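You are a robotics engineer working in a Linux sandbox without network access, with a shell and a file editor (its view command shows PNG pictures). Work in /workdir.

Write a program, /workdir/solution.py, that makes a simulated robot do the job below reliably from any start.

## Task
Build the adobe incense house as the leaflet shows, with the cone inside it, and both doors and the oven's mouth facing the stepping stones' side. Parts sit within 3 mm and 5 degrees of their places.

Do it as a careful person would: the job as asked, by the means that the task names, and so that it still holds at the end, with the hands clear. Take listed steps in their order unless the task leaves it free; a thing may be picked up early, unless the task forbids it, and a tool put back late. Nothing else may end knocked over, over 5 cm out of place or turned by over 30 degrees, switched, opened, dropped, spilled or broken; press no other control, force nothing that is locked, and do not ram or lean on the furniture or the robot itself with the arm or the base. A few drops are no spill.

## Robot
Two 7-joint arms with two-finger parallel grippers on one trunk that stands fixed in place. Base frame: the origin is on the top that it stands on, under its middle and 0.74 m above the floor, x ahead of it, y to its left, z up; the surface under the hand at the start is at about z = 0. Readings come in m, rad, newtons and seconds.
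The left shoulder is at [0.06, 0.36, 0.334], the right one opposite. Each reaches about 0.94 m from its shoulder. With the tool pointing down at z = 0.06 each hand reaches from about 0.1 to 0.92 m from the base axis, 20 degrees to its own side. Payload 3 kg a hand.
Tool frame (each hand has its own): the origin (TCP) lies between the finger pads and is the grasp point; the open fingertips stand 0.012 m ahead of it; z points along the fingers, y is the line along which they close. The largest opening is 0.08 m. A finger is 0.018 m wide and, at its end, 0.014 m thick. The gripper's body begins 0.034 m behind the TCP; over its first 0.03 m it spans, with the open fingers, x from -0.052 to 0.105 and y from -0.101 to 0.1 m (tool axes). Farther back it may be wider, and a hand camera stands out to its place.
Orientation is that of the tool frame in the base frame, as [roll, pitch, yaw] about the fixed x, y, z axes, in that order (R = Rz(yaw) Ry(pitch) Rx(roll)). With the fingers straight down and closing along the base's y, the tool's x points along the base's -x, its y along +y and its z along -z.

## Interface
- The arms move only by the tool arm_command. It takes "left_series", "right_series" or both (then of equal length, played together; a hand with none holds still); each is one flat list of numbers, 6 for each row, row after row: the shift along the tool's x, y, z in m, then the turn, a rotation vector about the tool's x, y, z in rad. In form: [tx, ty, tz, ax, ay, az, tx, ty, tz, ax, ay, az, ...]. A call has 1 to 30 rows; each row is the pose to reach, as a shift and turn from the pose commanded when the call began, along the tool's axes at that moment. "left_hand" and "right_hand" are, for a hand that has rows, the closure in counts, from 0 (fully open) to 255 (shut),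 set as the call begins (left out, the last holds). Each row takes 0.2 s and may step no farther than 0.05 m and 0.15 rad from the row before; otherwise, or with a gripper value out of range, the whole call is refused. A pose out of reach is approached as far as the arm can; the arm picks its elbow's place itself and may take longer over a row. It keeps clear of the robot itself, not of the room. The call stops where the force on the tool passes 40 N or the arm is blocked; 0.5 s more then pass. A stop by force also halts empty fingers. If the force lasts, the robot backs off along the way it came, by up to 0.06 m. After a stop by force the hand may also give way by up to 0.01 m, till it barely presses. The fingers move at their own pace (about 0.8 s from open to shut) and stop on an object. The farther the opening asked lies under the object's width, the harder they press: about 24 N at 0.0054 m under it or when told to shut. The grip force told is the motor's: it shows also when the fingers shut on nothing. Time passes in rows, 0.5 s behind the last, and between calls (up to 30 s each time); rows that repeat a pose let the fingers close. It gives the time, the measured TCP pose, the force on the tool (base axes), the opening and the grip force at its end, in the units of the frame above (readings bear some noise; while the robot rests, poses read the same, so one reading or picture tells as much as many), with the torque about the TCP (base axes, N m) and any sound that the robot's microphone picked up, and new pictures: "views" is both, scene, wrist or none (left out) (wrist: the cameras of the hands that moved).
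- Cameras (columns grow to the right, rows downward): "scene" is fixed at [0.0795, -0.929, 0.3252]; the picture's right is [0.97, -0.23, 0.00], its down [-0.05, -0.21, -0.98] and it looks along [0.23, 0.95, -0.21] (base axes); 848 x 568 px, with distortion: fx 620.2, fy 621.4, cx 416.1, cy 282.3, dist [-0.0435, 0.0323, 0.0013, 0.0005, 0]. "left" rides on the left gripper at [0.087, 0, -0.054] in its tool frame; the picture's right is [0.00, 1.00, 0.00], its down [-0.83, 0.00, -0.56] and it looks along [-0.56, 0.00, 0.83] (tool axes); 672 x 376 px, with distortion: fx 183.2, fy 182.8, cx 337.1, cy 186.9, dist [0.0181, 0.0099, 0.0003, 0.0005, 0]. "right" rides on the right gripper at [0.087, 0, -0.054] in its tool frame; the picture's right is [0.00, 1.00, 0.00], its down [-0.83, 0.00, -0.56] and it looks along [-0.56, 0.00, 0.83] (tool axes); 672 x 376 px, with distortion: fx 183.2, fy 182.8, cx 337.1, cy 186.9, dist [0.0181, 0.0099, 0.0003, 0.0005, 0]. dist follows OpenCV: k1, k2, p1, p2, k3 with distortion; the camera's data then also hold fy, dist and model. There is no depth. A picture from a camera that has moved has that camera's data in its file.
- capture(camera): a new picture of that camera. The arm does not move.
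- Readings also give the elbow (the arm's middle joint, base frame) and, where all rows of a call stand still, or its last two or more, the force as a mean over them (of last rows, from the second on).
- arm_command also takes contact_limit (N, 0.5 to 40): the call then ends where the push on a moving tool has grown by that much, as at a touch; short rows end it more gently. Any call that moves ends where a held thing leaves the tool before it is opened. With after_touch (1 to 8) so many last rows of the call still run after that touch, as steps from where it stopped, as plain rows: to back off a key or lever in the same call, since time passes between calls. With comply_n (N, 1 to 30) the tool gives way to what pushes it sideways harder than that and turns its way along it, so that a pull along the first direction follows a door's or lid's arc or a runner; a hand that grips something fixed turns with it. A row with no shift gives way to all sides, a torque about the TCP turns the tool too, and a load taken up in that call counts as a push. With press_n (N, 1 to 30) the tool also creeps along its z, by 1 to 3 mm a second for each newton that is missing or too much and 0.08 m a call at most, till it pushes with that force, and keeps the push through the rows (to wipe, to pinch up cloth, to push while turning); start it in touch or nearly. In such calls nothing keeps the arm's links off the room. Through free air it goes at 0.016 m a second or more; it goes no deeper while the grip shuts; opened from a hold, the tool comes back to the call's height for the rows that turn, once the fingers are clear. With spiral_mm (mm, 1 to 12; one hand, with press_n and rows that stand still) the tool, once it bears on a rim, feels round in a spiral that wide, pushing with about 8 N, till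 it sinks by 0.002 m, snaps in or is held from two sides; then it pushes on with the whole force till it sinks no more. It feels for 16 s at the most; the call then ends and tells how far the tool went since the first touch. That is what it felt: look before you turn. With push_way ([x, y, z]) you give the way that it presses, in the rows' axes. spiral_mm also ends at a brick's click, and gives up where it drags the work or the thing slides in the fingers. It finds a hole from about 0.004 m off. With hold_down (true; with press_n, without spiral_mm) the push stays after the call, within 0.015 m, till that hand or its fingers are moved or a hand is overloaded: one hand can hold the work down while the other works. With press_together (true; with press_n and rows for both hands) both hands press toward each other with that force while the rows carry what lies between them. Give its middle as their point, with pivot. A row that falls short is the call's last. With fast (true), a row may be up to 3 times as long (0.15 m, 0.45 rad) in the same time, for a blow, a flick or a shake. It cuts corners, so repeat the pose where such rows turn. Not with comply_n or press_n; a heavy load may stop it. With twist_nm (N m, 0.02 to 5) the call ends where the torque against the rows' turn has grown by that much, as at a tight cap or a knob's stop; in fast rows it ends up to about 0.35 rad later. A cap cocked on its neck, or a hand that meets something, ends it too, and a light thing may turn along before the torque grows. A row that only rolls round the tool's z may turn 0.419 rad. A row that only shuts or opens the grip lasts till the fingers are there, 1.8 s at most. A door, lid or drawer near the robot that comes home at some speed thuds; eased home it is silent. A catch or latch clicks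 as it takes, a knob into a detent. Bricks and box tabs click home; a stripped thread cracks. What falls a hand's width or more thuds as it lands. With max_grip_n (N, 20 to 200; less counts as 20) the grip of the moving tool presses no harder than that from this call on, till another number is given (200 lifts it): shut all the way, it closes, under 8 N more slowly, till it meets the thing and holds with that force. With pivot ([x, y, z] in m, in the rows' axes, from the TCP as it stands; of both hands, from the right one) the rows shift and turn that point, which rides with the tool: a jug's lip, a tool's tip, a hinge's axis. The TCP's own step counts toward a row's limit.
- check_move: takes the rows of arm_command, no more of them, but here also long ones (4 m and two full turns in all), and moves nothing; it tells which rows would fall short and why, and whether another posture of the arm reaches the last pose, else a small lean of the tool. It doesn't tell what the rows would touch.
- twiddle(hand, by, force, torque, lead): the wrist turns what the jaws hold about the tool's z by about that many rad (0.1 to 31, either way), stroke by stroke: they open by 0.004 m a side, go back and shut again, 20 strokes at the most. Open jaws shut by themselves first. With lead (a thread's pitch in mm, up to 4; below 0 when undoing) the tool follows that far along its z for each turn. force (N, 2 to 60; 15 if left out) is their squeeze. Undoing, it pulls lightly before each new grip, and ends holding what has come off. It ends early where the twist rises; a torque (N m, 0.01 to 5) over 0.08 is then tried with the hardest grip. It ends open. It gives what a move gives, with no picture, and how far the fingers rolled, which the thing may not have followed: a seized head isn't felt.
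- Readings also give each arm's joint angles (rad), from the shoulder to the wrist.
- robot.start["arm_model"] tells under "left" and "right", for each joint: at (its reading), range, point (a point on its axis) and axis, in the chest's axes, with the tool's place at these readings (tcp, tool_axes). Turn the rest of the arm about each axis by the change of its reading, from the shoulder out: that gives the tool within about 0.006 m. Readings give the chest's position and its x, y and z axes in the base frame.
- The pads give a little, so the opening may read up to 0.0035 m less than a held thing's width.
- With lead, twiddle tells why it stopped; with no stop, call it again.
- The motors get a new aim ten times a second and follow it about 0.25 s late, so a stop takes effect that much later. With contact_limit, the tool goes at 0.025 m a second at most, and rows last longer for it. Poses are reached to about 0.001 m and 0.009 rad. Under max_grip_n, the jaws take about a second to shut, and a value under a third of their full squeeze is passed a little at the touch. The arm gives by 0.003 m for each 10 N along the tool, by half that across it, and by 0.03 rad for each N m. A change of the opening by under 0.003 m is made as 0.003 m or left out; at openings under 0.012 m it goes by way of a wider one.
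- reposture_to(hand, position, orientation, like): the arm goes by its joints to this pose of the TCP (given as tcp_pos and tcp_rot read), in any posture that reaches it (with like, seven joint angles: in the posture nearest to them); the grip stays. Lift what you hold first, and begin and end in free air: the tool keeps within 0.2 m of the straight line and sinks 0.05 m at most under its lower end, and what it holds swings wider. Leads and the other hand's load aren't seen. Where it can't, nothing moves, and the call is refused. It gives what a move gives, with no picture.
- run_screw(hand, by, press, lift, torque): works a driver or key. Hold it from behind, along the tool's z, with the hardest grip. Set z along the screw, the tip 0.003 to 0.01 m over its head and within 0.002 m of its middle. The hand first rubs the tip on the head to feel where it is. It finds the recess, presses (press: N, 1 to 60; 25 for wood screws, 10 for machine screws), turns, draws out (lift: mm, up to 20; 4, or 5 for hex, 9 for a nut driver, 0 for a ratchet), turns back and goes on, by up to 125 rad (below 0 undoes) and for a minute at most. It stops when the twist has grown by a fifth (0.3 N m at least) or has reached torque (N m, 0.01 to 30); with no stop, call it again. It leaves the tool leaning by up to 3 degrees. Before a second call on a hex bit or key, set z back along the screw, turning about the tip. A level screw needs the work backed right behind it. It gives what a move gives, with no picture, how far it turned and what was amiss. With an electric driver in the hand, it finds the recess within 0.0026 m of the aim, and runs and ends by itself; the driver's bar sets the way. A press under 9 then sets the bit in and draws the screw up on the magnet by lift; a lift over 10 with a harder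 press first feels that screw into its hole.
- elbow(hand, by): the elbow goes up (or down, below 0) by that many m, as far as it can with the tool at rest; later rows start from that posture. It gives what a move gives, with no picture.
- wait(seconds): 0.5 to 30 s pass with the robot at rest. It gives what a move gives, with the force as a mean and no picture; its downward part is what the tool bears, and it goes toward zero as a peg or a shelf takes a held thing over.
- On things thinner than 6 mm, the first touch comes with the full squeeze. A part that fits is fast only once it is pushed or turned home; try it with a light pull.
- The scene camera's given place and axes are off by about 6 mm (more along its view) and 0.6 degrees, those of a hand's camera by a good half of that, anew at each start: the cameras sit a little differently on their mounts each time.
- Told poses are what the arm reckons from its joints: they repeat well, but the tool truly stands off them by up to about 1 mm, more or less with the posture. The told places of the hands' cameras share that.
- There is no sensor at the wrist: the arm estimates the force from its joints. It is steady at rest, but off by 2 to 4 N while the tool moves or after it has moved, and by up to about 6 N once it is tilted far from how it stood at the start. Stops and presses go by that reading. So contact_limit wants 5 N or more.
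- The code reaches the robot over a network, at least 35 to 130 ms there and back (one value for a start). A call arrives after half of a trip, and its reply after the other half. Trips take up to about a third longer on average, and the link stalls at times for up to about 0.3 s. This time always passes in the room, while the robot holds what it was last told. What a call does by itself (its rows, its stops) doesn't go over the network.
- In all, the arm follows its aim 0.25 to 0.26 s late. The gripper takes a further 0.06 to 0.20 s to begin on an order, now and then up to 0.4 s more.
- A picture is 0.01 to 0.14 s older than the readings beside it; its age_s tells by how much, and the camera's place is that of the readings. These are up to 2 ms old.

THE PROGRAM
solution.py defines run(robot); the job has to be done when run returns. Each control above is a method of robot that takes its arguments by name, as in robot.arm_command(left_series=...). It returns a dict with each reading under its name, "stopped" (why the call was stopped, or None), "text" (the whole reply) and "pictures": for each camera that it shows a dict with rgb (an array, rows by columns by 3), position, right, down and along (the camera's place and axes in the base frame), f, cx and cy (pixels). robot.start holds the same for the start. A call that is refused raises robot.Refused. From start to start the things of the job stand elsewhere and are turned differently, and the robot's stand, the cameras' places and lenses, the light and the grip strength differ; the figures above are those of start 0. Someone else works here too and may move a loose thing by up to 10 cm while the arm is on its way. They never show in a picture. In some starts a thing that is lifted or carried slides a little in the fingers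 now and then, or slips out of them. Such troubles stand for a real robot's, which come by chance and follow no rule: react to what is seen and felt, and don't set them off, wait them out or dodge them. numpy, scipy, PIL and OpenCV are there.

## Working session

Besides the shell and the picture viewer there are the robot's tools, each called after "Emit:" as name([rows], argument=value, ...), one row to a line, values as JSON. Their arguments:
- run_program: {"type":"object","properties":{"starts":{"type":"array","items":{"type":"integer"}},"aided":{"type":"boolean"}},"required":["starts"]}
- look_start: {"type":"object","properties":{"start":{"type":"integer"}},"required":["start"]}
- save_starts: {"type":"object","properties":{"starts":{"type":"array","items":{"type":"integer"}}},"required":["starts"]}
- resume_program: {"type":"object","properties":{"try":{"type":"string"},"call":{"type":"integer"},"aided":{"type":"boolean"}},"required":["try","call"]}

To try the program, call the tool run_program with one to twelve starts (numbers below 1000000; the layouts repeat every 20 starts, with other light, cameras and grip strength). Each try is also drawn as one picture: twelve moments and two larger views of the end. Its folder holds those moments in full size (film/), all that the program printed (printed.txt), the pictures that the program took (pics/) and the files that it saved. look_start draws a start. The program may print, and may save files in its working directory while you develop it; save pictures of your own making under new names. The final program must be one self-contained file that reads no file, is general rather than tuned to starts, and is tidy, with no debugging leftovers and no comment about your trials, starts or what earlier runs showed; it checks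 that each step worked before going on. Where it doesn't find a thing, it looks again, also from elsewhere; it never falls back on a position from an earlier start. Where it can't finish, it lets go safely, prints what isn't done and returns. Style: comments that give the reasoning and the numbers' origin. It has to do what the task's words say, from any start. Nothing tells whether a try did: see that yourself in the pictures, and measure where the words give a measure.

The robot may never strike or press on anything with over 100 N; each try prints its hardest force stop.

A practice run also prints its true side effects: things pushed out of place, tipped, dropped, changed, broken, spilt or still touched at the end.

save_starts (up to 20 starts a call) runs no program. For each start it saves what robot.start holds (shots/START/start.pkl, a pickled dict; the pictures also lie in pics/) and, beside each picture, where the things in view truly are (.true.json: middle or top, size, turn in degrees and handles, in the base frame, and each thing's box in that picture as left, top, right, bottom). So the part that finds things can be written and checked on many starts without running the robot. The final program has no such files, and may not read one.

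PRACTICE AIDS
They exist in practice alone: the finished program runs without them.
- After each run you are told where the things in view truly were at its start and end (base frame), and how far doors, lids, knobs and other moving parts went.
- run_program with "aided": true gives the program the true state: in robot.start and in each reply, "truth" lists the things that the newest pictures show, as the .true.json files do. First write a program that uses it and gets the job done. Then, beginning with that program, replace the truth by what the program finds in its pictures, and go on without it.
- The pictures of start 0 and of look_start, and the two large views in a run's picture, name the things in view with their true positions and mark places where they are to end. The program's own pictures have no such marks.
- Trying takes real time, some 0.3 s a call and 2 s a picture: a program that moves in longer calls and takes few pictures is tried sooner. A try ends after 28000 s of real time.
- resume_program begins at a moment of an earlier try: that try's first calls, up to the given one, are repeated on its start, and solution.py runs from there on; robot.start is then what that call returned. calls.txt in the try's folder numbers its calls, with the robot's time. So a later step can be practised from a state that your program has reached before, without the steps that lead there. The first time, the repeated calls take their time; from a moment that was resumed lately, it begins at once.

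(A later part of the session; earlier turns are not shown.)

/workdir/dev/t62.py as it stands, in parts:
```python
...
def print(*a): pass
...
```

```bash
cd /workdir; ls runs/030_start222 | head -20; cat > dev/chk.py <<'E'
import re,sys,numpy as np
EXP={'door wall':[(-36,-19)],'plain wall':[(-36,47)],'short wall':[(-87,14),(15,14)],'roof beam':[(-62,14),(-36,14),(-10,14)],'flat roof':[(-36,14)],'upper room':[(-54,14)],'chimney pot':[(-9,18)],'incense holder':[(-36,14)],'incense cone':[(-36,14)],'dome oven':[(66,-30)],'clay cactus':[(68,34)]}
PER={'door wall':(0,360),'plain wall':(0,180),'short wall':(90,180),'roof beam':(90,180),'flat roof':(0,360),'upper room':(0,360),'dome oven':(0,360),'clay cactus':(0,360)}
for line in sys.stdin:
    if not line.strip(): continue
    T=[(n.strip(),np.array(eval(p))*1000,float(a)) for n,p,a in re.findall(r'([a-z ]+) middle (\[.*?\]), turned (-?[\d.]+)',line)]
    _,p0,a0=T[0]; c,s=np.cos(np.radians(a0)),np.sin(np.radians(a0)); out=[]
    for n,p,a in T[1:]:
        if n in EXP:
            d=p-p0; q=np.array([c*d[0]+s*d[1],-s*d[0]+c*d[1]]); e=min(np.linalg.norm(q-x) for x in EXP[n])
            da=((a-a0-PER[n][0]+PER[n][1]/2)%PER[n][1]-PER[n][1]/2) if n in PER else 0
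            out.append(f"{n.split()[-1] if 'wall' not in n else n.split()[0]} {e:.1f}/{da:.0f}/z{p[2]:.0f}"+('!!' if e>2.6 or abs(da)>4 else ''))
    print(line[:4],' | '.join(out))
E
python3 dev/chk.py <<'E'
222: clay yard plinth middle [0.21, -0.13, 0.007], turned -92.0 degrees; door wall middle [0.192, -0.094, 0.041], turned -92.0 degrees; plain wall middle [0.258, -0.096, 0.041], turned -92.0 degrees; short wall middle [0.223, -0.146, 0.041], turned 178.0 degrees; short wall middle [0.227, -0.044, 0.041], turned 178.0 degrees; roof beam middle [0.226, -0.069, 0.059], turned -1.0 degrees; roof beam middle [0.224, -0.121, 0.059], turned -3.0 degrees; roof beam middle [0.225, -0.095, 0.059], turned -3.0 degrees; flat roof middle [0.226, -0.095, 0.074], turned -92.0 degrees; upper room middle [0.226, -0.077, 0.087], turned -92.0 degrees; chimney pot middle [0.228, -0.121, 0.084], turned 138.0 degrees; incense holder middle [0.224, -0.094, 0.015], turned -134.0 degrees; dome oven middle [0.177, -0.195, 0.027], turned -92.0 degrees; clay cactus middle [0.242, -0.199, 0.041], turned -93.0 degrees
226: clay yard plinth middle [0.318, 0.036, 0.007], turned -86.0 degrees; door wall middle [0.296, 0.07, 0.041], turned -85.0 degrees; plain wall middle [0.362, 0.075, 0.041], turned -85.0 degrees; short wall middle [0.333, 0.022, 0.041], turned -176.0 degrees; short wall middle [0.326, 0.123, 0.041], turned -176.0 degrees; roof beam middle [0.327, 0.099, 0.059], turned 4.0 degrees; roof beam middle [0.331, 0.046, 0.059], turned 4.0 degrees; roof beam middle [0.33, 0.072, 0.059], turned 4.0 degrees; flat roof middle [0.328, 0.073, 0.074], turned -86.0 degrees; upper room middle [0.327, 0.091, 0.087], turned -86.0 degrees; chimney pot middle [0.335, 0.046, 0.084], turned -42.0 degrees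; dome oven middle [0.292, -0.032, 0.027], turned -86.0 degrees; clay cactus middle [0.357, -0.03, 0.041], turned -86.0 degrees
208: clay yard plinth middle [0.276, -0.017, 0.007], turned 19.0 degrees; door wall middle [0.248, -0.047, 0.041], turned 18.0 degrees; plain wall middle [0.227, 0.016, 0.041], turned -161.0 degrees; short wall middle [0.286, 0.001, 0.041], turned -71.0 degrees; short wall middle [0.189, -0.031, 0.041], turned -71.0 degrees; roof beam middle [0.212, -0.025, 0.059], turned -71.0 degrees; roof beam middle [0.263, -0.007, 0.059], turned 109.0 degrees; roof beam middle [0.237, -0.016, 0.059], turned 108.0 degrees; flat roof middle [0.237, -0.015, 0.074], turned 18.0 degrees; upper room middle [0.221, -0.021, 0.087], turned 18.0 degrees; chimney pot middle [0.262, -0.003, 0.084], turned -24.0 degrees; incense holder middle [0.237, -0.016, 0.015], turned -48.0 degrees; dome oven middle [0.348, -0.024, 0.027], turned 18.0 degrees; clay cactus middle [0.33, 0.037, 0.041], turned 18.0 degrees
209: clay yard plinth middle [0.263, -0.086, 0.007], turned -70.0 degrees; door wall middle [0.232, -0.059, 0.041], turned -70.0 degrees; plain wall middle [0.294, -0.036, 0.041], turned -70.0 degrees; short wall middle [0.281, -0.095, 0.041], turned -159.0 degrees; short wall middle [0.246, 0.001, 0.041], turned -159.0 degrees; roof beam middle [0.253, -0.022, 0.059], turned 20.0 degrees; roof beam middle [0.272, -0.072, 0.059], turned 20.0 degrees; roof beam middle [0.264, -0.047, 0.059], turned 20.0 degrees; flat roof middle [0.263, -0.047, 0.074], turned -69.0 degrees; upper room middle [0.257, -0.03, 0.087], turned -69.0 degrees; chimney pot middle [0.277, -0.071, 0.084], turned 27.0 degrees; dome oven middle [0.258, -0.158, 0.027], turned -70.0 degrees; clay cactus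 middle [0.318, -0.138, 0.041], turned -70.0 degrees
E
grep -n -i -E "stopped|short|refus" runs/030_start222/calls.txt | cut -c1-220 | head -20
```

```text
calls.txt
film
film.png
pics
printed.txt
solution.py
222: door 0.7/0/z41 | plain 0.4/0/z41 | short 0.7/0/z41 | short 0.5/0/z41 | beam 0.5/1/z59 | beam 0.6/-1/z59 | beam 0.5/-1/z59 | roof 0.9/0/z74 | room 0.5/0/z87 | pot 0.7/0/z84 | holder 1.3/0/z15 | oven 0.7/0/z27 | cactus 0.4/-1/z41
226: door 0.8/1/z41 | plain 0.4/1/z41 | short 0.0/0/z41 | short 0.8/0/z41 | beam 0.7/0/z59 | beam 1.0/0/z59 | beam 1.0/0/z59 | roof 1.5/0/z74 | room 1.2/0/z87 | pot 0.4/0/z84 | oven 0.7/0/z27 | cactus 0.6/0/z41
208: door 0.3/-1/z41 | plain 0.4/0/z41 | short 0.4/0/z41 | short 1.1/0/z41 | beam 1.3/0/z59 | beam 1.0/0/z59 | beam 0.7/-1/z59 | roof 0.6/-1/z74 | room 0.7/-1/z87 | pot 0.4/0/z84 | holder 0.7/0/z15 | oven 0.2/-1/z27 | cactus 0.8/-1/z41
209: door 0.9/0/z41 | plain 0.9/0/z41 | short 0.4/1/z41 | short 0.6/1/z41 | beam 2.2/0/z59 | beam 0.8/0/z59 | beam 0.4/0/z59 | roof 0.9/1/z74 | room 0.8/1/z87 | pot 0.4/0/z84 | oven 0.7/0/z27 | cactus 0.3/0/z41
```

View /workdir/runs/030_start222/film.png

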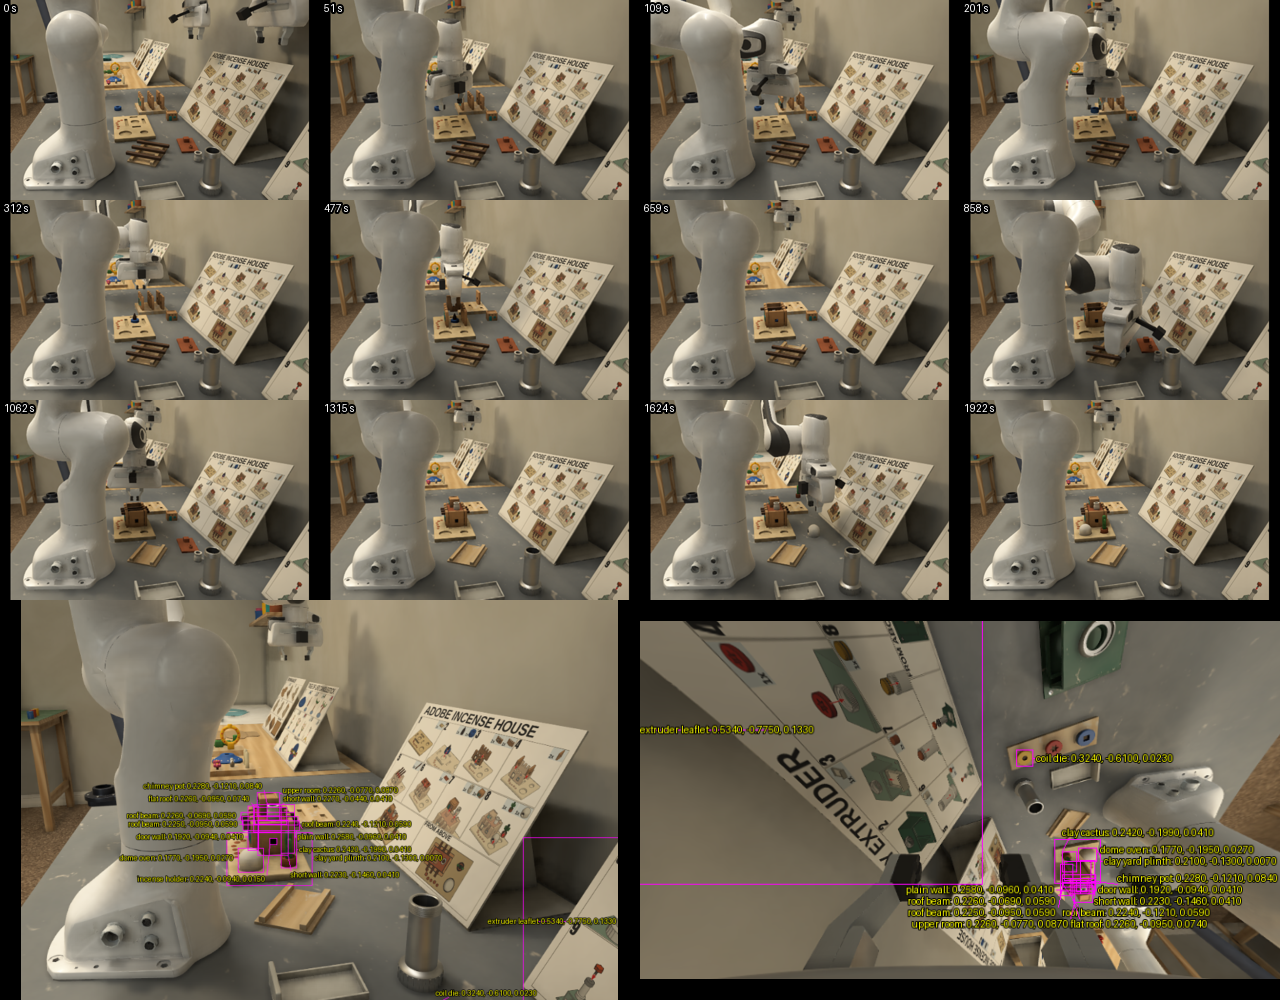

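Emit:
run_program(starts=[210,211,212,213,214,215,217,219])

```text
start 210: the program ran to its end; ended at 2296 s after 1152 calls; force stops 0; side effects: none; picture: runs/031_start210/film.png
truly, at the start (base frame, m): clay yard plinth middle [0.195, 0.017, 0.007], turned -72.0 degrees; door wall middle [0.335, 0.276, 0.042], turned -93.0 degrees; plain wall middle [0.379, 0.273, 0.042], turned -93.0 degrees; short wall middle [0.425, 0.307, 0.042], turned -93.0 degrees; short wall middle [0.421, 0.235, 0.042], turned -93.0 degrees; roof beam middle [0.338, -0.153, 0.019], turned -7.0 degrees; roof beam middle [0.333, -0.19, 0.019], turned -7.0 degrees; roof beam middle [0.329, -0.228, 0.019], turned -7.0 degrees; flat roof middle [0.448, -0.251, 0.011], turned 6.0 degrees; upper room middle [0.459, -0.139, 0.016], turned -16.0 degrees; chimney pot middle [0.233, 0.182, 0.013], turned 163.0 degrees; incense holder middle [0.488, 0.279, 0.008], turned 101.0 degrees; incense cone middle [0.381, 0.112, 0.016], turned -133.0 degrees; dome oven middle [0.384, -0.084, 0.02], turned 41.0 degrees; clay cactus middle [0.138, -0.158, 0.034], turned -71.0 degrees; slotted drying block middle [0.379, 0.273, 0.008], turned -93.0 degrees
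truly, at the end (base frame, m): clay yard plinth middle [0.195, 0.017, 0.007], turned -72.0 degrees; door wall middle [0.166, 0.045, 0.041], turned -72.0 degrees; plain wall middle [0.229, 0.065, 0.041], turned -72.0 degrees; short wall middle [0.213, 0.007, 0.041], turned -162.0 degrees; short wall middle [0.181, 0.104, 0.041], turned -162.0 degrees; roof beam middle [0.189, 0.08, 0.059], turned 19.0 degrees; roof beam middle [0.196, 0.055, 0.059], turned 18.0 degrees; roof beam middle [0.206, 0.03, 0.059], turned 17.0 degrees; flat roof middle [0.197, 0.055, 0.074], turned -72.0 degrees; upper room middle [0.191, 0.071, 0.087], turned -73.0 degrees; chimney pot middle [0.209, 0.03, 0.084], turned 141.0 degrees; dome oven middle [0.186, -0.056, 0.027], turned -72.0 degrees; clay cactus middle [0.248, -0.038, 0.041], turned -73.0 degrees; candle middle [0.347, 0.709, 0.04], turned -90.0 degrees; candle middle [0.347, 0.761, 0.04], turned -90.0 degrees; extruder leaflet middle [0.634, -0.625, 0.133], turned -90.0 degrees
Looking again: the right arm stopped: stopped in row 3 (right hand): the held thing left the tool; the commanded pose is now the measured one.
The plain wall has slipped out of the fingers.
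Looking again: the cactus is not where it was seen.
The house is built.

start 211: the program ran to its end; ended at 1700 s after 883 calls; force stops 0; side effects: none; picture: runs/031_start211/film.png
truly, at the start (base frame, m): clay yard plinth middle [0.192, -0.044, 0.007], turned -176.0 degrees; door wall middle [0.38, 0.164, 0.042], turned -105.0 degrees; plain wall middle [0.423, 0.153, 0.042], turned -105.0 degrees; short wall middle [0.475, 0.177, 0.042], turned -105.0 degrees; short wall middle [0.457, 0.107, 0.042], turned -105.0 degrees; roof beam middle [0.216, -0.21, 0.019], turned 18.0 degrees; roof beam middle [0.228, -0.246, 0.019], turned 18.0 degrees; roof beam middle [0.24, -0.282, 0.019], turned 18.0 degrees; flat roof middle [0.448, -0.183, 0.011], turned -128.0 degrees; upper room middle [0.368, -0.073, 0.016], turned 115.0 degrees; chimney pot middle [0.332, -0.013, 0.013], turned 4.0 degrees; incense holder middle [0.306, 0.166, 0.008], turned 12.0 degrees; incense cone middle [0.533, 0.225, 0.016], turned 168.0 degrees; dome oven middle [0.433, 0.024, 0.02], turned 144.0 degrees; clay cactus middle [0.477, -0.089, 0.034], turned 107.0 degrees; adobe house leaflet middle [0.642, -0.046, 0.133], turned -90.0 degrees
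truly, at the end (base frame, m): clay yard plinth middle [0.192, -0.044, 0.007], turned -176.0 degrees; door wall middle [0.227, -0.023, 0.041], turned -176.0 degrees; plain wall middle [0.231, -0.089, 0.041], turned -176.0 degrees; short wall middle [0.178, -0.059, 0.041], turned -86.0 degrees; short wall middle [0.28, -0.052, 0.041], turned -86.0 degrees; roof beam middle [0.229, -0.055, 0.059], turned 94.0 degrees; roof beam middle [0.256, -0.053, 0.059], turned -86.0 degrees; roof beam middle [0.202, -0.057, 0.059], turned -86.0 degrees; flat roof middle [0.229, -0.055, 0.074], turned -176.0 degrees; upper room middle [0.248, -0.053, 0.087], turned -176.0 degrees; chimney pot middle [0.203, -0.061, 0.084], turned -8.0 degrees; incense holder middle [0.229, -0.056, 0.015], turned 13.0 degrees; dome oven middle [0.124, -0.018, 0.027], turned -178.0 degrees; clay cactus middle [0.126, -0.082, 0.041], turned -174.0 degrees; extruder leaflet middle [0.634, -0.725, 0.133], turned -90.0 degrees; candle middle [0.347, 0.661, 0.04], turned -90.0 degrees
The dome oven sits too far off its place; setting it in anew.
The house is built.

start 212: the program ran to its end; ended at 1476 s after 838 calls; force stops 0; side effects: none; picture: runs/031_start212/film.png
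truly, at the start (base frame, m): clay yard plinth middle [0.303, -0.084, 0.007], turned -95.0 degrees; door wall middle [0.369, 0.14, 0.042], turned -98.0 degrees; plain wall middle [0.413, 0.134, 0.042], turned -98.0 degrees; short wall middle [0.461, 0.163, 0.042], turned -98.0 degrees; short wall middle [0.451, 0.092, 0.042], turned -98.0 degrees; roof beam middle [0.234, -0.266, 0.019], turned 27.0 degrees; roof beam middle [0.251, -0.299, 0.019], turned 27.0 degrees; roof beam middle [0.268, -0.333, 0.019], turned 27.0 degrees; flat roof middle [0.425, -0.375, 0.011], turned 8.0 degrees; chimney pot middle [0.471, -0.192, 0.013], turned -150.0 degrees; incense holder middle [0.29, 0.067, 0.008], turned 76.0 degrees; incense cone middle [0.3, 0.116, 0.016], turned 10.0 degrees; dome oven middle [0.43, -0.096, 0.02], turned 35.0 degrees; clay cactus middle [0.416, -0.25, 0.034], turned -13.0 degrees; extruder barrel middle [0.435, -0.47, 0.05], turned -90.0 degrees; adobe house leaflet middle [0.622, -0.107, 0.133], turned -87.0 degrees
truly, at the end (base frame, m): clay yard plinth middle [0.303, -0.084, 0.007], turned -95.0 degrees; door wall middle [0.287, -0.047, 0.041], turned -95.0 degrees; plain wall middle [0.353, -0.053, 0.041], turned -95.0 degrees; short wall middle [0.325, 0.001, 0.041], turned 175.0 degrees; short wall middle [0.316, -0.101, 0.041], turned 175.0 degrees; roof beam middle [0.322, -0.024, 0.059], turned -5.0 degrees; roof beam middle [0.316, -0.076, 0.059], turned 175.0 degrees; roof beam middle [0.32, -0.05, 0.059], turned -5.0 degrees; flat roof middle [0.319, -0.049, 0.074], turned -95.0 degrees; upper room middle [0.321, -0.031, 0.087], turned -95.0 degrees; chimney pot middle [0.321, -0.077, 0.084], turned -93.0 degrees; incense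 holder middle [0.32, -0.05, 0.015], turned 73.0 degrees; dome oven middle [0.267, -0.147, 0.027], turned -95.0 degrees; clay cactus middle [0.33, -0.155, 0.041], turned -96.0 degrees; extruder leaflet middle [0.634, -0.725, 0.133], turned -90.0 degrees; coil die middle [0.424, -0.56, 0.023], turned -90.0 degrees
The house is built.

start 213: the program ran to its end; ended at 1538 s after 845 calls; force stops 0; side effects: none; picture: runs/031_start213/film.png
truly, at the start (base frame, m): clay yard plinth middle [0.28, -0.085, 0.007], turned -91.0 degrees; door wall middle [0.39, 0.098, 0.042], turned -90.0 degrees; plain wall middle [0.434, 0.098, 0.042], turned -90.0 degrees; short wall middle [0.478, 0.133, 0.042], turned -90.0 degrees; short wall middle [0.478, 0.061, 0.042], turned -90.0 degrees; roof beam middle [0.278, -0.23, 0.019], turned 1.0 degrees; roof beam middle [0.279, -0.268, 0.019], turned 1.0 degrees; roof beam middle [0.279, -0.306, 0.019], turned 1.0 degrees; flat roof middle [0.445, -0.4, 0.011], turned -3.0 degrees; upper room middle [0.478, -0.038, 0.016], turned 74.0 degrees; chimney pot middle [0.116, 0.039, 0.013], turned 30.0 degrees; incense holder middle [0.371, 0.265, 0.008], turned 155.0 degrees; incense cone middle [0.315, 0.198, 0.016], turned 70.0 degrees; dome oven middle [0.432, -0.168, 0.02], turned 45.0 degrees; clay cactus middle [0.484, -0.311, 0.034], turned 73.0 degrees; extruder barrel middle [0.435, -0.47, 0.05], turned -90.0 degrees
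truly, at the end (base frame, m): clay yard plinth middle [0.28, -0.085, 0.007], turned -91.0 degrees; door wall middle [0.262, -0.049, 0.041], turned -91.0 degrees; plain wall middle [0.328, -0.05, 0.041], turned -91.0 degrees; short wall middle [0.294, -0.1, 0.041], turned 179.0 degrees; short wall middle [0.296, 0.002, 0.041], turned -1.0 degrees; roof beam middle [0.296, -0.024, 0.059], turned -1.0 degrees; roof beam middle [0.294, -0.076, 0.059], turned -1.0 degrees; roof beam middle [0.296, -0.05, 0.059], turned -1.0 degrees; flat roof middle [0.294, -0.049, 0.074], turned -91.0 degrees; upper room middle [0.295, -0.03, 0.087], turned -91.0 degrees; chimney pot middle [0.298, -0.076, 0.084], turned 3.0 degrees; incense holder middle [0.294, -0.049, 0.015], turned 163.0 degrees; dome oven middle [0.248, -0.151, 0.027], turned -92.0 degrees; clay cactus middle [0.312, -0.153, 0.041], turned -91.0 degrees; extruder leaflet middle [0.634, -0.725, 0.133], turned -90.0 degrees; coil die middle [0.424, -0.56, 0.023], turned -90.0 degrees
The house is built.

start 214: the program ran to its end; ended at 1653 s after 898 calls; force stops 0; side effects: none; picture: runs/031_start214/film.png
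truly, at the start (base frame, m): clay yard plinth middle [0.258, 0.011, 0.007], turned -81.0 degrees; door wall middle [0.283, 0.304, 0.042], turned -94.0 degrees; plain wall middle [0.327, 0.301, 0.042], turned -94.0 degrees; short wall middle [0.374, 0.333, 0.042], turned -94.0 degrees; short wall middle [0.368, 0.261, 0.042], turned -94.0 degrees; roof beam middle [0.236, -0.187, 0.019], turned -11.0 degrees; roof beam middle [0.228, -0.224, 0.019], turned -11.0 degrees; roof beam middle [0.221, -0.262, 0.019], turned -11.0 degrees; flat roof middle [0.408, -0.014, 0.011], turned -90.0 degrees; upper room middle [0.429, -0.16, 0.016], turned 44.0 degrees; chimney pot middle [0.481, 0.07, 0.013], turned 34.0 degrees; incense holder middle [0.41, 0.133, 0.008], turned -166.0 degrees; incense cone middle [0.493, 0.159, 0.016], turned 128.0 degrees; dome oven middle [0.324, -0.286, 0.02], turned -30.0 degrees; clay cactus middle [0.522, -0.327, 0.034], turned 155.0 degrees; extruder barrel middle [0.435, -0.37, 0.05], turned -90.0 degrees
truly, at the end (base frame, m): clay yard plinth middle [0.258, 0.011, 0.007], turned -81.0 degrees; door wall middle [0.233, 0.044, 0.041], turned -80.0 degrees; plain wall middle [0.298, 0.055, 0.041], turned -81.0 degrees; short wall middle [0.274, -0.001, 0.041], turned -171.0 degrees; short wall middle [0.257, 0.099, 0.041], turned -170.0 degrees; roof beam middle [0.261, 0.075, 0.059], turned 10.0 degrees; roof beam middle [0.27, 0.023, 0.059], turned -170.0 degrees; roof beam middle [0.265, 0.05, 0.059], turned 10.0 degrees; flat roof middle [0.265, 0.049, 0.074], turned -81.0 degrees; upper room middle [0.262, 0.067, 0.087], turned -81.0 degrees; chimney pot middle [0.273, 0.023, 0.084], turned -1.0 degrees; dome oven middle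 [0.238, -0.058, 0.027], turned -81.0 degrees; clay cactus middle [0.302, -0.05, 0.041], turned -80.0 degrees; candle middle [0.347, 0.709, 0.04], turned -90.0 degrees; candle middle [0.347, 0.761, 0.04], turned -90.0 degrees; extruder leaflet middle [0.634, -0.625, 0.133], turned -90.0 degrees
Looking again: the room is not where it was seen.
The house is built.

start 215: the program ran to its end; ended at 1695 s after 944 calls; force stops 0; side effects: none; picture: runs/031_start215/film.png
truly, at the start (base frame, m): clay yard plinth middle [0.258, 0.008, 0.007], turned -103.0 degrees; door wall middle [0.262, 0.224, 0.042], turned -79.0 degrees; plain wall middle [0.305, 0.233, 0.042], turned -79.0 degrees; short wall middle [0.341, 0.277, 0.042], turned -79.0 degrees; short wall middle [0.355, 0.206, 0.042], turned -79.0 degrees; roof beam middle [0.169, -0.152, 0.019], turned -11.0 degrees; roof beam middle [0.162, -0.19, 0.019], turned -11.0 degrees; roof beam middle [0.154, -0.227, 0.019], turned -11.0 degrees; flat roof middle [0.3, -0.177, 0.011], turned -90.0 degrees; upper room middle [0.173, 0.168, 0.016], turned 109.0 degrees; chimney pot middle [0.396, -0.011, 0.013], turned -115.0 degrees; incense holder middle [0.071, 0.219, 0.008], turned -59.0 degrees; incense cone middle [0.246, 0.349, 0.016], turned 22.0 degrees; dome oven middle [0.38, -0.209, 0.02], turned 169.0 degrees; clay cactus middle [0.317, -0.275, 0.034], turned -145.0 degrees; adobe house leaflet middle [0.543, 0.037, 0.133], turned -90.0 degrees
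truly, at the end (base frame, m): clay yard plinth middle [0.258, 0.008, 0.007], turned -103.0 degrees; door wall middle [0.247, 0.046, 0.041], turned -103.0 degrees; plain wall middle [0.312, 0.032, 0.041], turned -102.0 degrees; short wall middle [0.269, -0.01, 0.041], turned -12.0 degrees; short wall middle [0.29, 0.089, 0.041], turned -12.0 degrees; roof beam middle [0.283, 0.065, 0.059], turned -11.0 degrees; roof beam middle [0.273, 0.014, 0.059], turned 167.0 degrees; roof beam middle [0.279, 0.04, 0.059], turned -12.0 degrees; flat roof middle [0.279, 0.04, 0.074], turned -103.0 degrees; upper room middle [0.282, 0.057, 0.087], turned -103.0 degrees; chimney pot middle [0.276, 0.013, 0.084], turned 159.0 degrees; dome oven middle [0.214, -0.05, 0.027], turned -104.0 degrees; clay cactus middle [0.276, -0.066, 0.041], turned -100.0 degrees; extruder leaflet middle [0.534, -0.625, 0.133], turned -90.0 degrees; screw block middle [0.36, -0.795, 0.018], turned -90.0 degrees; candle middle [0.247, 0.709, 0.04], turned -90.0 degrees
Looking again: the short wall is no longer in its place.
The house is built.

start 217: the program ran to its end; ended at 1379 s after 788 calls; force stops 0; side effects: none; picture: runs/031_start217/film.png
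truly, at the start (base frame, m): clay yard plinth middle [0.303, -0.1, 0.007], turned -89.0 degrees; door wall middle [0.301, 0.181, 0.042], turned -70.0 degrees; plain wall middle [0.343, 0.196, 0.042], turned -70.0 degrees; short wall middle [0.372, 0.245, 0.042], turned -70.0 degrees; short wall middle [0.396, 0.177, 0.042], turned -70.0 degrees; roof beam middle [0.352, -0.287, 0.019], turned 15.0 degrees; roof beam middle [0.361, -0.324, 0.019], turned 15.0 degrees; roof beam middle [0.371, -0.36, 0.019], turned 15.0 degrees; flat roof middle [0.495, -0.364, 0.011], turned 23.0 degrees; upper room middle [0.121, 0.027, 0.016], turned 150.0 degrees; chimney pot middle [0.129, -0.204, 0.013], turned -16.0 degrees; incense holder middle [0.202, 0.067, 0.008], turned 94.0 degrees; incense cone middle [0.234, 0.208, 0.016], turned 101.0 degrees; dome oven middle [0.425, -0.037, 0.02], turned -70.0 degrees; clay cactus middle [0.476, -0.135, 0.034], turned -65.0 degrees; adobe house leaflet middle [0.625, -0.075, 0.133], turned -87.0 degrees
truly, at the end (base frame, m): clay yard plinth middle [0.303, -0.1, 0.007], turned -89.0 degrees; door wall middle [0.283, -0.065, 0.041], turned -89.0 degrees; plain wall middle [0.349, -0.063, 0.041], turned -89.0 degrees; short wall middle [0.317, -0.114, 0.041], turned 1.0 degrees; short wall middle [0.316, -0.013, 0.041], turned 1.0 degrees; roof beam middle [0.316, -0.09, 0.059], turned 2.0 degrees; roof beam middle [0.317, -0.038, 0.059], turned 0.0 degrees; roof beam middle [0.316, -0.064, 0.059], turned 1.0 degrees; flat roof middle [0.316, -0.064, 0.074], turned -89.0 degrees; upper room middle [0.316, -0.046, 0.087], turned -89.0 degrees; chimney pot middle [0.321, -0.091, 0.084], turned -16.0 degrees; incense holder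 middle [0.316, -0.064, 0.015], turned 86.0 degrees; dome oven middle [0.273, -0.166, 0.027], turned -90.0 degrees; clay cactus middle [0.338, -0.168, 0.041], turned -86.0 degrees; extruder leaflet middle [0.634, -0.725, 0.133], turned -90.0 degrees; candle middle [0.347, 0.661, 0.04], turned -90.0 degrees
The house is built.

start 219: the program ran to its end; ended at 1809 s after 1009 calls; force stops 0; side effects: none; picture: runs/031_start219/film.png
truly, at the start (base frame, m): clay yard plinth middle [0.295, 0.02, 0.007], turned -90.0 degrees; door wall middle [0.334, 0.286, 0.042], turned -88.0 degrees; plain wall middle [0.378, 0.288, 0.042], turned -88.0 degrees; short wall middle [0.42, 0.325, 0.042], turned -88.0 degrees; short wall middle [0.423, 0.253, 0.042], turned -88.0 degrees; roof beam middle [0.189, -0.182, 0.019], turned 21.0 degrees; roof beam middle [0.203, -0.217, 0.019], turned 21.0 degrees; roof beam middle [0.216, -0.253, 0.019], turned 21.0 degrees; flat roof middle [0.43, -0.099, 0.011], turned -23.0 degrees; upper room middle [0.552, 0.252, 0.016], turned 74.0 degrees; chimney pot middle [0.404, 0.045, 0.013], turned -23.0 degrees; incense holder middle [0.221, 0.213, 0.008], turned 29.0 degrees; dome oven middle [0.397, -0.213, 0.02], turned 131.0 degrees; clay cactus middle [0.456, 0.06, 0.034], turned 128.0 degrees; adobe house leaflet middle [0.6, -0.013, 0.133], turned -89.0 degrees; slotted drying block middle [0.378, 0.288, 0.008], turned -88.0 degrees
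truly, at the end (base frame, m): clay yard plinth middle [0.295, 0.02, 0.007], turned -90.0 degrees; door wall middle [0.276, 0.055, 0.041], turned -90.0 degrees; plain wall middle [0.342, 0.056, 0.041], turned -90.0 degrees; short wall middle [0.309, 0.004, 0.041], turned -180.0 degrees; short wall middle [0.309, 0.107, 0.041], turned 0.0 degrees; roof beam middle [0.31, 0.056, 0.059], turned 0.0 degrees; roof beam middle [0.309, 0.029, 0.059], turned 0.0 degrees; roof beam middle [0.308, 0.082, 0.059], turned 0.0 degrees; flat roof middle [0.309, 0.056, 0.074], turned -90.0 degrees; upper room middle [0.309, 0.073, 0.087], turned -90.0 degrees; chimney pot middle [0.313, 0.029, 0.084], turned -27.0 degrees; dome oven middle [0.265, -0.047, 0.027], turned -91.0 degrees; clay cactus middle [0.329, -0.047, 0.041], turned -90.0 degrees; candle middle [0.347, 0.709, 0.04], turned -90.0 degrees; candle middle [0.347, 0.761, 0.04], turned -90.0 degrees; extruder leaflet middle [0.634, -0.625, 0.133], turned -90.0 degrees
Looking again: the chimney is not where it was seen.
The cactus sits too far off its place; setting it in anew.
The house is built.
```

```bash
cd /workdir; python3 dev/chk.py <<'E'
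210: clay yard plinth middle [0.195, 0.017, 0.007], turned -72.0 degrees; door wall middle [0.166, 0.045, 0.041], turned -72.0 degrees; plain wall middle [0.229, 0.065, 0.041], turned -72.0 degrees; short wall middle [0.213, 0.007, 0.041], turned -162.0 degrees; short wall middle [0.181, 0.104, 0.041], turned -162.0 degrees; roof beam middle [0.189, 0.08, 0.059], turned 19.0 degrees; roof beam middle [0.196, 0.055, 0.059], turned 18.0 degrees; roof beam middle [0.206, 0.03, 0.059], turned 17.0 degrees; flat roof middle [0.197, 0.055, 0.074], turned -72.0 degrees; upper room middle [0.191, 0.071, 0.087], turned -73.0 degrees; chimney pot middle [0.209, 0.03, 0.084], turned 141.0 degrees; dome oven middle [0.186, -0.056, 0.027], turned -72.0 degrees; clay cactus middle [0.248, -0.038, 0.041], turned -73.0 degrees
211: clay yard plinth middle [0.192, -0.044, 0.007], turned -176.0 degrees; door wall middle [0.227, -0.023, 0.041], turned -176.0 degrees; plain wall middle [0.231, -0.089, 0.041], turned -176.0 degrees; short wall middle [0.178, -0.059, 0.041], turned -86.0 degrees; short wall middle [0.28, -0.052, 0.041], turned -86.0 degrees; roof beam middle [0.229, -0.055, 0.059], turned 94.0 degrees; roof beam middle [0.256, -0.053, 0.059], turned -86.0 degrees; roof beam middle [0.202, -0.057, 0.059], turned -86.0 degrees; flat roof middle [0.229, -0.055, 0.074], turned -176.0 degrees; upper room middle [0.248, -0.053, 0.087], turned -176.0 degrees; chimney pot middle [0.203, -0.061, 0.084], turned -8.0 degrees; incense holder middle [0.229, -0.056, 0.015], turned 13.0 degrees; dome oven middle [0.124, -0.018, 0.027], turned -178.0 degrees; clay cactus middle [0.126, -0.082, 0.041], turned -174.0 degrees
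212: clay yard plinth middle [0.303, -0.084, 0.007], turned -95.0 degrees; door wall middle [0.287, -0.047, 0.041], turned -95.0 degrees; plain wall middle [0.353, -0.053, 0.041], turned -95.0 degrees; short wall middle [0.325, 0.001, 0.041], turned 175.0 degrees; short wall middle [0.316, -0.101, 0.041], turned 175.0 degrees; roof beam middle [0.322, -0.024, 0.059], turned -5.0 degrees; roof beam middle [0.316, -0.076, 0.059], turned 175.0 degrees; roof beam middle [0.32, -0.05, 0.059], turned -5.0 degrees; flat roof middle [0.319, -0.049, 0.074], turned -95.0 degrees; upper room middle [0.321, -0.031, 0.087], turned -95.0 degrees; chimney pot middle [0.321, -0.077, 0.084], turned -93.0 degrees; incense holder middle [0.32, -0.05, 0.015], turned 73.0 degrees; dome oven middle [0.267, -0.147, 0.027], turned -95.0 degrees; clay cactus middle [0.33, -0.155, 0.041], turned -96.0 degrees
213: clay yard plinth middle [0.28, -0.085, 0.007], turned -91.0 degrees; door wall middle [0.262, -0.049, 0.041], turned -91.0 degrees; plain wall middle [0.328, -0.05, 0.041], turned -91.0 degrees; short wall middle [0.294, -0.1, 0.041], turned 179.0 degrees; short wall middle [0.296, 0.002, 0.041], turned -1.0 degrees; roof beam middle [0.296, -0.024, 0.059], turned -1.0 degrees; roof beam middle [0.294, -0.076, 0.059], turned -1.0 degrees; roof beam middle [0.296, -0.05, 0.059], turned -1.0 degrees; flat roof middle [0.294, -0.049, 0.074], turned -91.0 degrees; upper room middle [0.295, -0.03, 0.087], turned -91.0 degrees; chimney pot middle [0.298, -0.076, 0.084], turned 3.0 degrees; incense holder middle [0.294, -0.049, 0.015], turned 163.0 degrees; dome oven middle [0.248, -0.151, 0.027], turned -92.0 degrees; clay cactus middle [0.312, -0.153, 0.041], turned -91.0 degrees
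214: clay yard plinth middle [0.258, 0.011, 0.007], turned -81.0 degrees; door wall middle [0.233, 0.044, 0.041], turned -80.0 degrees; plain wall middle [0.298, 0.055, 0.041], turned -81.0 degrees; short wall middle [0.274, -0.001, 0.041], turned -171.0 degrees; short wall middle [0.257, 0.099, 0.041], turned -170.0 degrees; roof beam middle [0.261, 0.075, 0.059], turned 10.0 degrees; roof beam middle [0.27, 0.023, 0.059], turned -170.0 degrees; roof beam middle [0.265, 0.05, 0.059], turned 10.0 degrees; flat roof middle [0.265, 0.049, 0.074], turned -81.0 degrees; upper room middle [0.262, 0.067, 0.087], turned -81.0 degrees; chimney pot middle [0.273, 0.023, 0.084], turned -1.0 degrees; dome oven middle [0.238, -0.058, 0.027], turned -81.0 degrees; clay cactus middle [0.302, -0.05, 0.041], turned -80.0 degrees
215: clay yard plinth middle [0.258, 0.008, 0.007], turned -103.0 degrees; door wall middle [0.247, 0.046, 0.041], turned -103.0 degrees; plain wall middle [0.312, 0.032, 0.041], turned -102.0 degrees; short wall middle [0.269, -0.01, 0.041], turned -12.0 degrees; short wall middle [0.29, 0.089, 0.041], turned -12.0 degrees; roof beam middle [0.283, 0.065, 0.059], turned -11.0 degrees; roof beam middle [0.273, 0.014, 0.059], turned 167.0 degrees; roof beam middle [0.279, 0.04, 0.059], turned -12.0 degrees; flat roof middle [0.279, 0.04, 0.074], turned -103.0 degrees; upper room middle [0.282, 0.057, 0.087], turned -103.0 degrees; chimney pot middle [0.276, 0.013, 0.084], turned 159.0 degrees; dome oven middle [0.214, -0.05, 0.027], turned -104.0 degrees; clay cactus middle [0.276, -0.066, 0.041], turned -100.0 degrees
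217: clay yard plinth middle [0.303, -0.1, 0.007], turned -89.0 degrees; door wall middle [0.283, -0.065, 0.041], turned -89.0 degrees; plain wall middle [0.349, -0.063, 0.041], turned -89.0 degrees; short wall middle [0.317, -0.114, 0.041], turned 1.0 degrees; short wall middle [0.316, -0.013, 0.041], turned 1.0 degrees; roof beam middle [0.316, -0.09, 0.059], turned 2.0 degrees; roof beam middle [0.317, -0.038, 0.059], turned 0.0 degrees; roof beam middle [0.316, -0.064, 0.059], turned 1.0 degrees; flat roof middle [0.316, -0.064, 0.074], turned -89.0 degrees; upper room middle [0.316, -0.046, 0.087], turned -89.0 degrees; chimney pot middle [0.321, -0.091, 0.084], turned -16.0 degrees; incense holder middle [0.316, -0.064, 0.015], turned 86.0 degrees; dome oven middle [0.273, -0.166, 0.027], turned -90.0 degrees; clay cactus middle [0.338, -0.168, 0.041], turned -86.0 degrees
219: clay yard plinth middle [0.295, 0.02, 0.007], turned -90.0 degrees; door wall middle [0.276, 0.055, 0.041], turned -90.0 degrees; plain wall middle [0.342, 0.056, 0.041], turned -90.0 degrees; short wall middle [0.309, 0.004, 0.041], turned -180.0 degrees; short wall middle [0.309, 0.107, 0.041], turned 0.0 degrees; roof beam middle [0.31, 0.056, 0.059], turned 0.0 degrees; roof beam middle [0.309, 0.029, 0.059], turned 0.0 degrees; roof beam middle [0.308, 0.082, 0.059], turned 0.0 degrees; flat roof middle [0.309, 0.056, 0.074], turned -90.0 degrees; upper room middle [0.309, 0.073, 0.087], turned -90.0 degrees; chimney pot middle [0.313, 0.029, 0.084], turned -27.0 degrees; dome oven middle [0.265, -0.047, 0.027], turned -91.0 degrees; clay cactus middle [0.329, -0.047, 0.041], turned -90.0 degrees
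E
cat dev/rp.py; cat dev/mont.py; ls runs/031_start210/pics | head -5; ls runs/031_start210/pics | wc -l; head -5 runs/031_start210/calls.txt | cut -c1-200
```

```text
210: door 0.4/0/z41 | plain 0.9/0/z41 | short 0.1/0/z41 | short 0.4/0/z41 | beam 0.3/1/z59 | beam 1.3/0/z59 | beam 1.1/-1/z59 | roof 0.6/0/z74 | room 1.8/-1/z87 | pot 1.2/0/z84 | oven 1.3/0/z27 | cactus 0.9/-1/z41
211: door 0.6/0/z41 | plain 0.7/0/z41 | short 0.0/0/z41 | short 0.3/0/z41 | beam 0.5/0/z59 | beam 1.3/0/z59 | beam 1.0/0/z59 | roof 0.5/0/z74 | room 1.7/0/z87 | pot 0.8/0/z84 | holder 0.6/0/z15 | oven 0.7/-2/z27 | cactus 0.9/2/z41
212: door 0.6/0/z41 | plain 0.8/0/z41 | short 0.7/0/z41 | short 0.9/0/z41 | beam 0.6/0/z59 | beam 2.0/0/z59 | beam 0.6/0/z59 | roof 1.1/0/z74 | room 0.8/0/z87 | pot 0.8/0/z84 | holder 0.6/0/z15 | oven 0.4/0/z27 | cactus 1.0/-1/z41
213: door 0.5/0/z41 | plain 0.4/0/z41 | short 0.4/0/z41 | short 0.5/0/z41 | beam 1.2/0/z59 | beam 0.8/0/z59 | beam 1.6/0/z59 | roof 0.7/0/z74 | room 1.3/0/z87 | pot 0.4/0/z84 | holder 0.7/0/z15 | oven 1.0/-1/z27 | cactus 1.0/0/z41
214: door 0.7/1/z41 | plain 1.3/0/z41 | short 0.6/0/z41 | short 1.2/1/z41 | beam 1.3/1/z59 | beam 0.3/1/z59 | beam 1.7/1/z59 | roof 1.2/0/z74 | room 1.5/0/z87 | pot 1.4/0/z84 | oven 1.1/0/z27 | cactus 0.9/1/z41
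215: door 1.5/0/z41 | plain 0.5/1/z41 | short 0.8/1/z41 | short 1.4/1/z41 | beam 2.6/2/z59!! | beam 1.1/0/z59 | beam 0.7/1/z59 | roof 0.7/0/z74 | room 1.8/0/z87 | pot 1.6/0/z84 | oven 0.4/-1/z27 | cactus 0.2/3/z41
217: door 0.8/0/z41 | plain 0.4/0/z41 | short 0.8/0/z41 | short 0.6/0/z41 | beam 0.9/1/z59 | beam 1.1/-1/z59 | beam 0.4/0/z59 | roof 0.4/0/z74 | room 0.2/0/z87 | pot 0.4/0/z84 | holder 0.4/0/z15 | oven 1.3/-1/z27 | cactus 0.6/3/z41
219: door 1.0/0/z41 | plain 0.0/0/z41 | short 1.0/0/z41 | short 0.0/0/z41 | beam 1.0/0/z59 | beam 1.0/0/z59 | beam 1.0/0/z59 | roof 0.0/0/z74 | room 1.0/0/z87 | pot 0.0/0/z84 | oven 1.0/-1/z27 | cactus 1.0/0/z41
# replay helper for final-build runs (pics + json only)
exec(open('/workdir/dev/dl.py').read())
exec(open('/workdir/dev/hook.py').read().split('def record')[0])
def record(*a): pass
CAM=np.eye(4); CAM[:3,:3]=np.c_[[0,1,0],[-0.8290,0,-0.5592],[-0.5592,0,0.8290]]; CAM[:3,3]=(0.087,0,-0.054)
class Rp:
    def __init__(s,run):
        s.d=f'/workdir/runs/{run}/pics/'; s.M={}
        st=pickle.load(open('/workdir/shots/0/start.pkl','rb'))
        for h in SIDE: s.M[h]=Mount(st,h)
        s.files={int(os.path.basename(f)[:-5].split('_')[0]):f for f in sorted(glob.glob(s.d+'*.json')) if 'scene' not in f and '000_' not in f}
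    def tool(s,n):
        f=s.files[n]; p=json.load(open(f)); h=f[:-5].split('_')[-1]
        cam=pose(p['position'],Rotation.from_matrix(np.c_[p['right'],p['down'],p['along']]).as_rotvec())
        return h,p,cam@inverse(s.M[h].told)
    def view(s,n,opening=0.08):
        h,p,t=s.tool(n); p['rgb']=cv2.imread(s.files[n][:-4]+'png')[...,::-1].copy()
        r={'pictures':{h:p},h+'_tcp_pos':t[:3,3],h+'_tcp_rot':Rotation.from_matrix(t[:3,:3]).as_euler('xyz'),h+'_grip_width':opening}
        v=View(r,h,s.M[h]); v.number=n; return v
    def list(s,a=0,b=99999):
        for n in sorted(s.files):
            if a<=n<=b:
                h,p,t=s.tool(n); print(n,h,show(stance_of(t,0)))
import sys,glob,cv2,numpy as np
run=sys.argv[1]; out=sys.argv[2]; nums=sys.argv[3:]
crop=None; cols=3; sc=1
ims=[]
for n in nums:
    if n.startswith('crop='): crop=list(map(int,n[5:].split(','))); continue
    if n.startswith('cols='): cols=int(n[5:]); continue
    if n.startswith('sc='): sc=float(n[3:]); continue
    f=sorted(glob.glob(f'runs/{run}/pics/{n}_*.png'))[0]
    im=cv2.imread(f)
    if crop: im=im[crop[1]:crop[3],crop[0]:crop[2]]
    im=cv2.resize(im,None,fx=sc,fy=sc,interpolation=cv2.INTER_CUBIC)
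    im=np.clip(255*(im/255.)**0.75,0,255).astype(np.uint8)
    cv2.putText(im,f.split('/')[-1][:-4],(5,15),0,0.5,(0,255,255),1)
    ims.append(im)
while len(ims)%cols: ims.append(ims[0]*0)
cv2.imwrite(out,np.vstack([np.hstack(ims[i:i+cols]) for i in range(0,len(ims),cols)]))
000_left.json
000_left.png
000_right.json
000_right.png
000_scene.json
438
1 5.5 s arm_command
2 6.3 s arm_command
3 7.7 s reposture_to
4 13.2 s arm_command
5 15.0 s reposture_to
```

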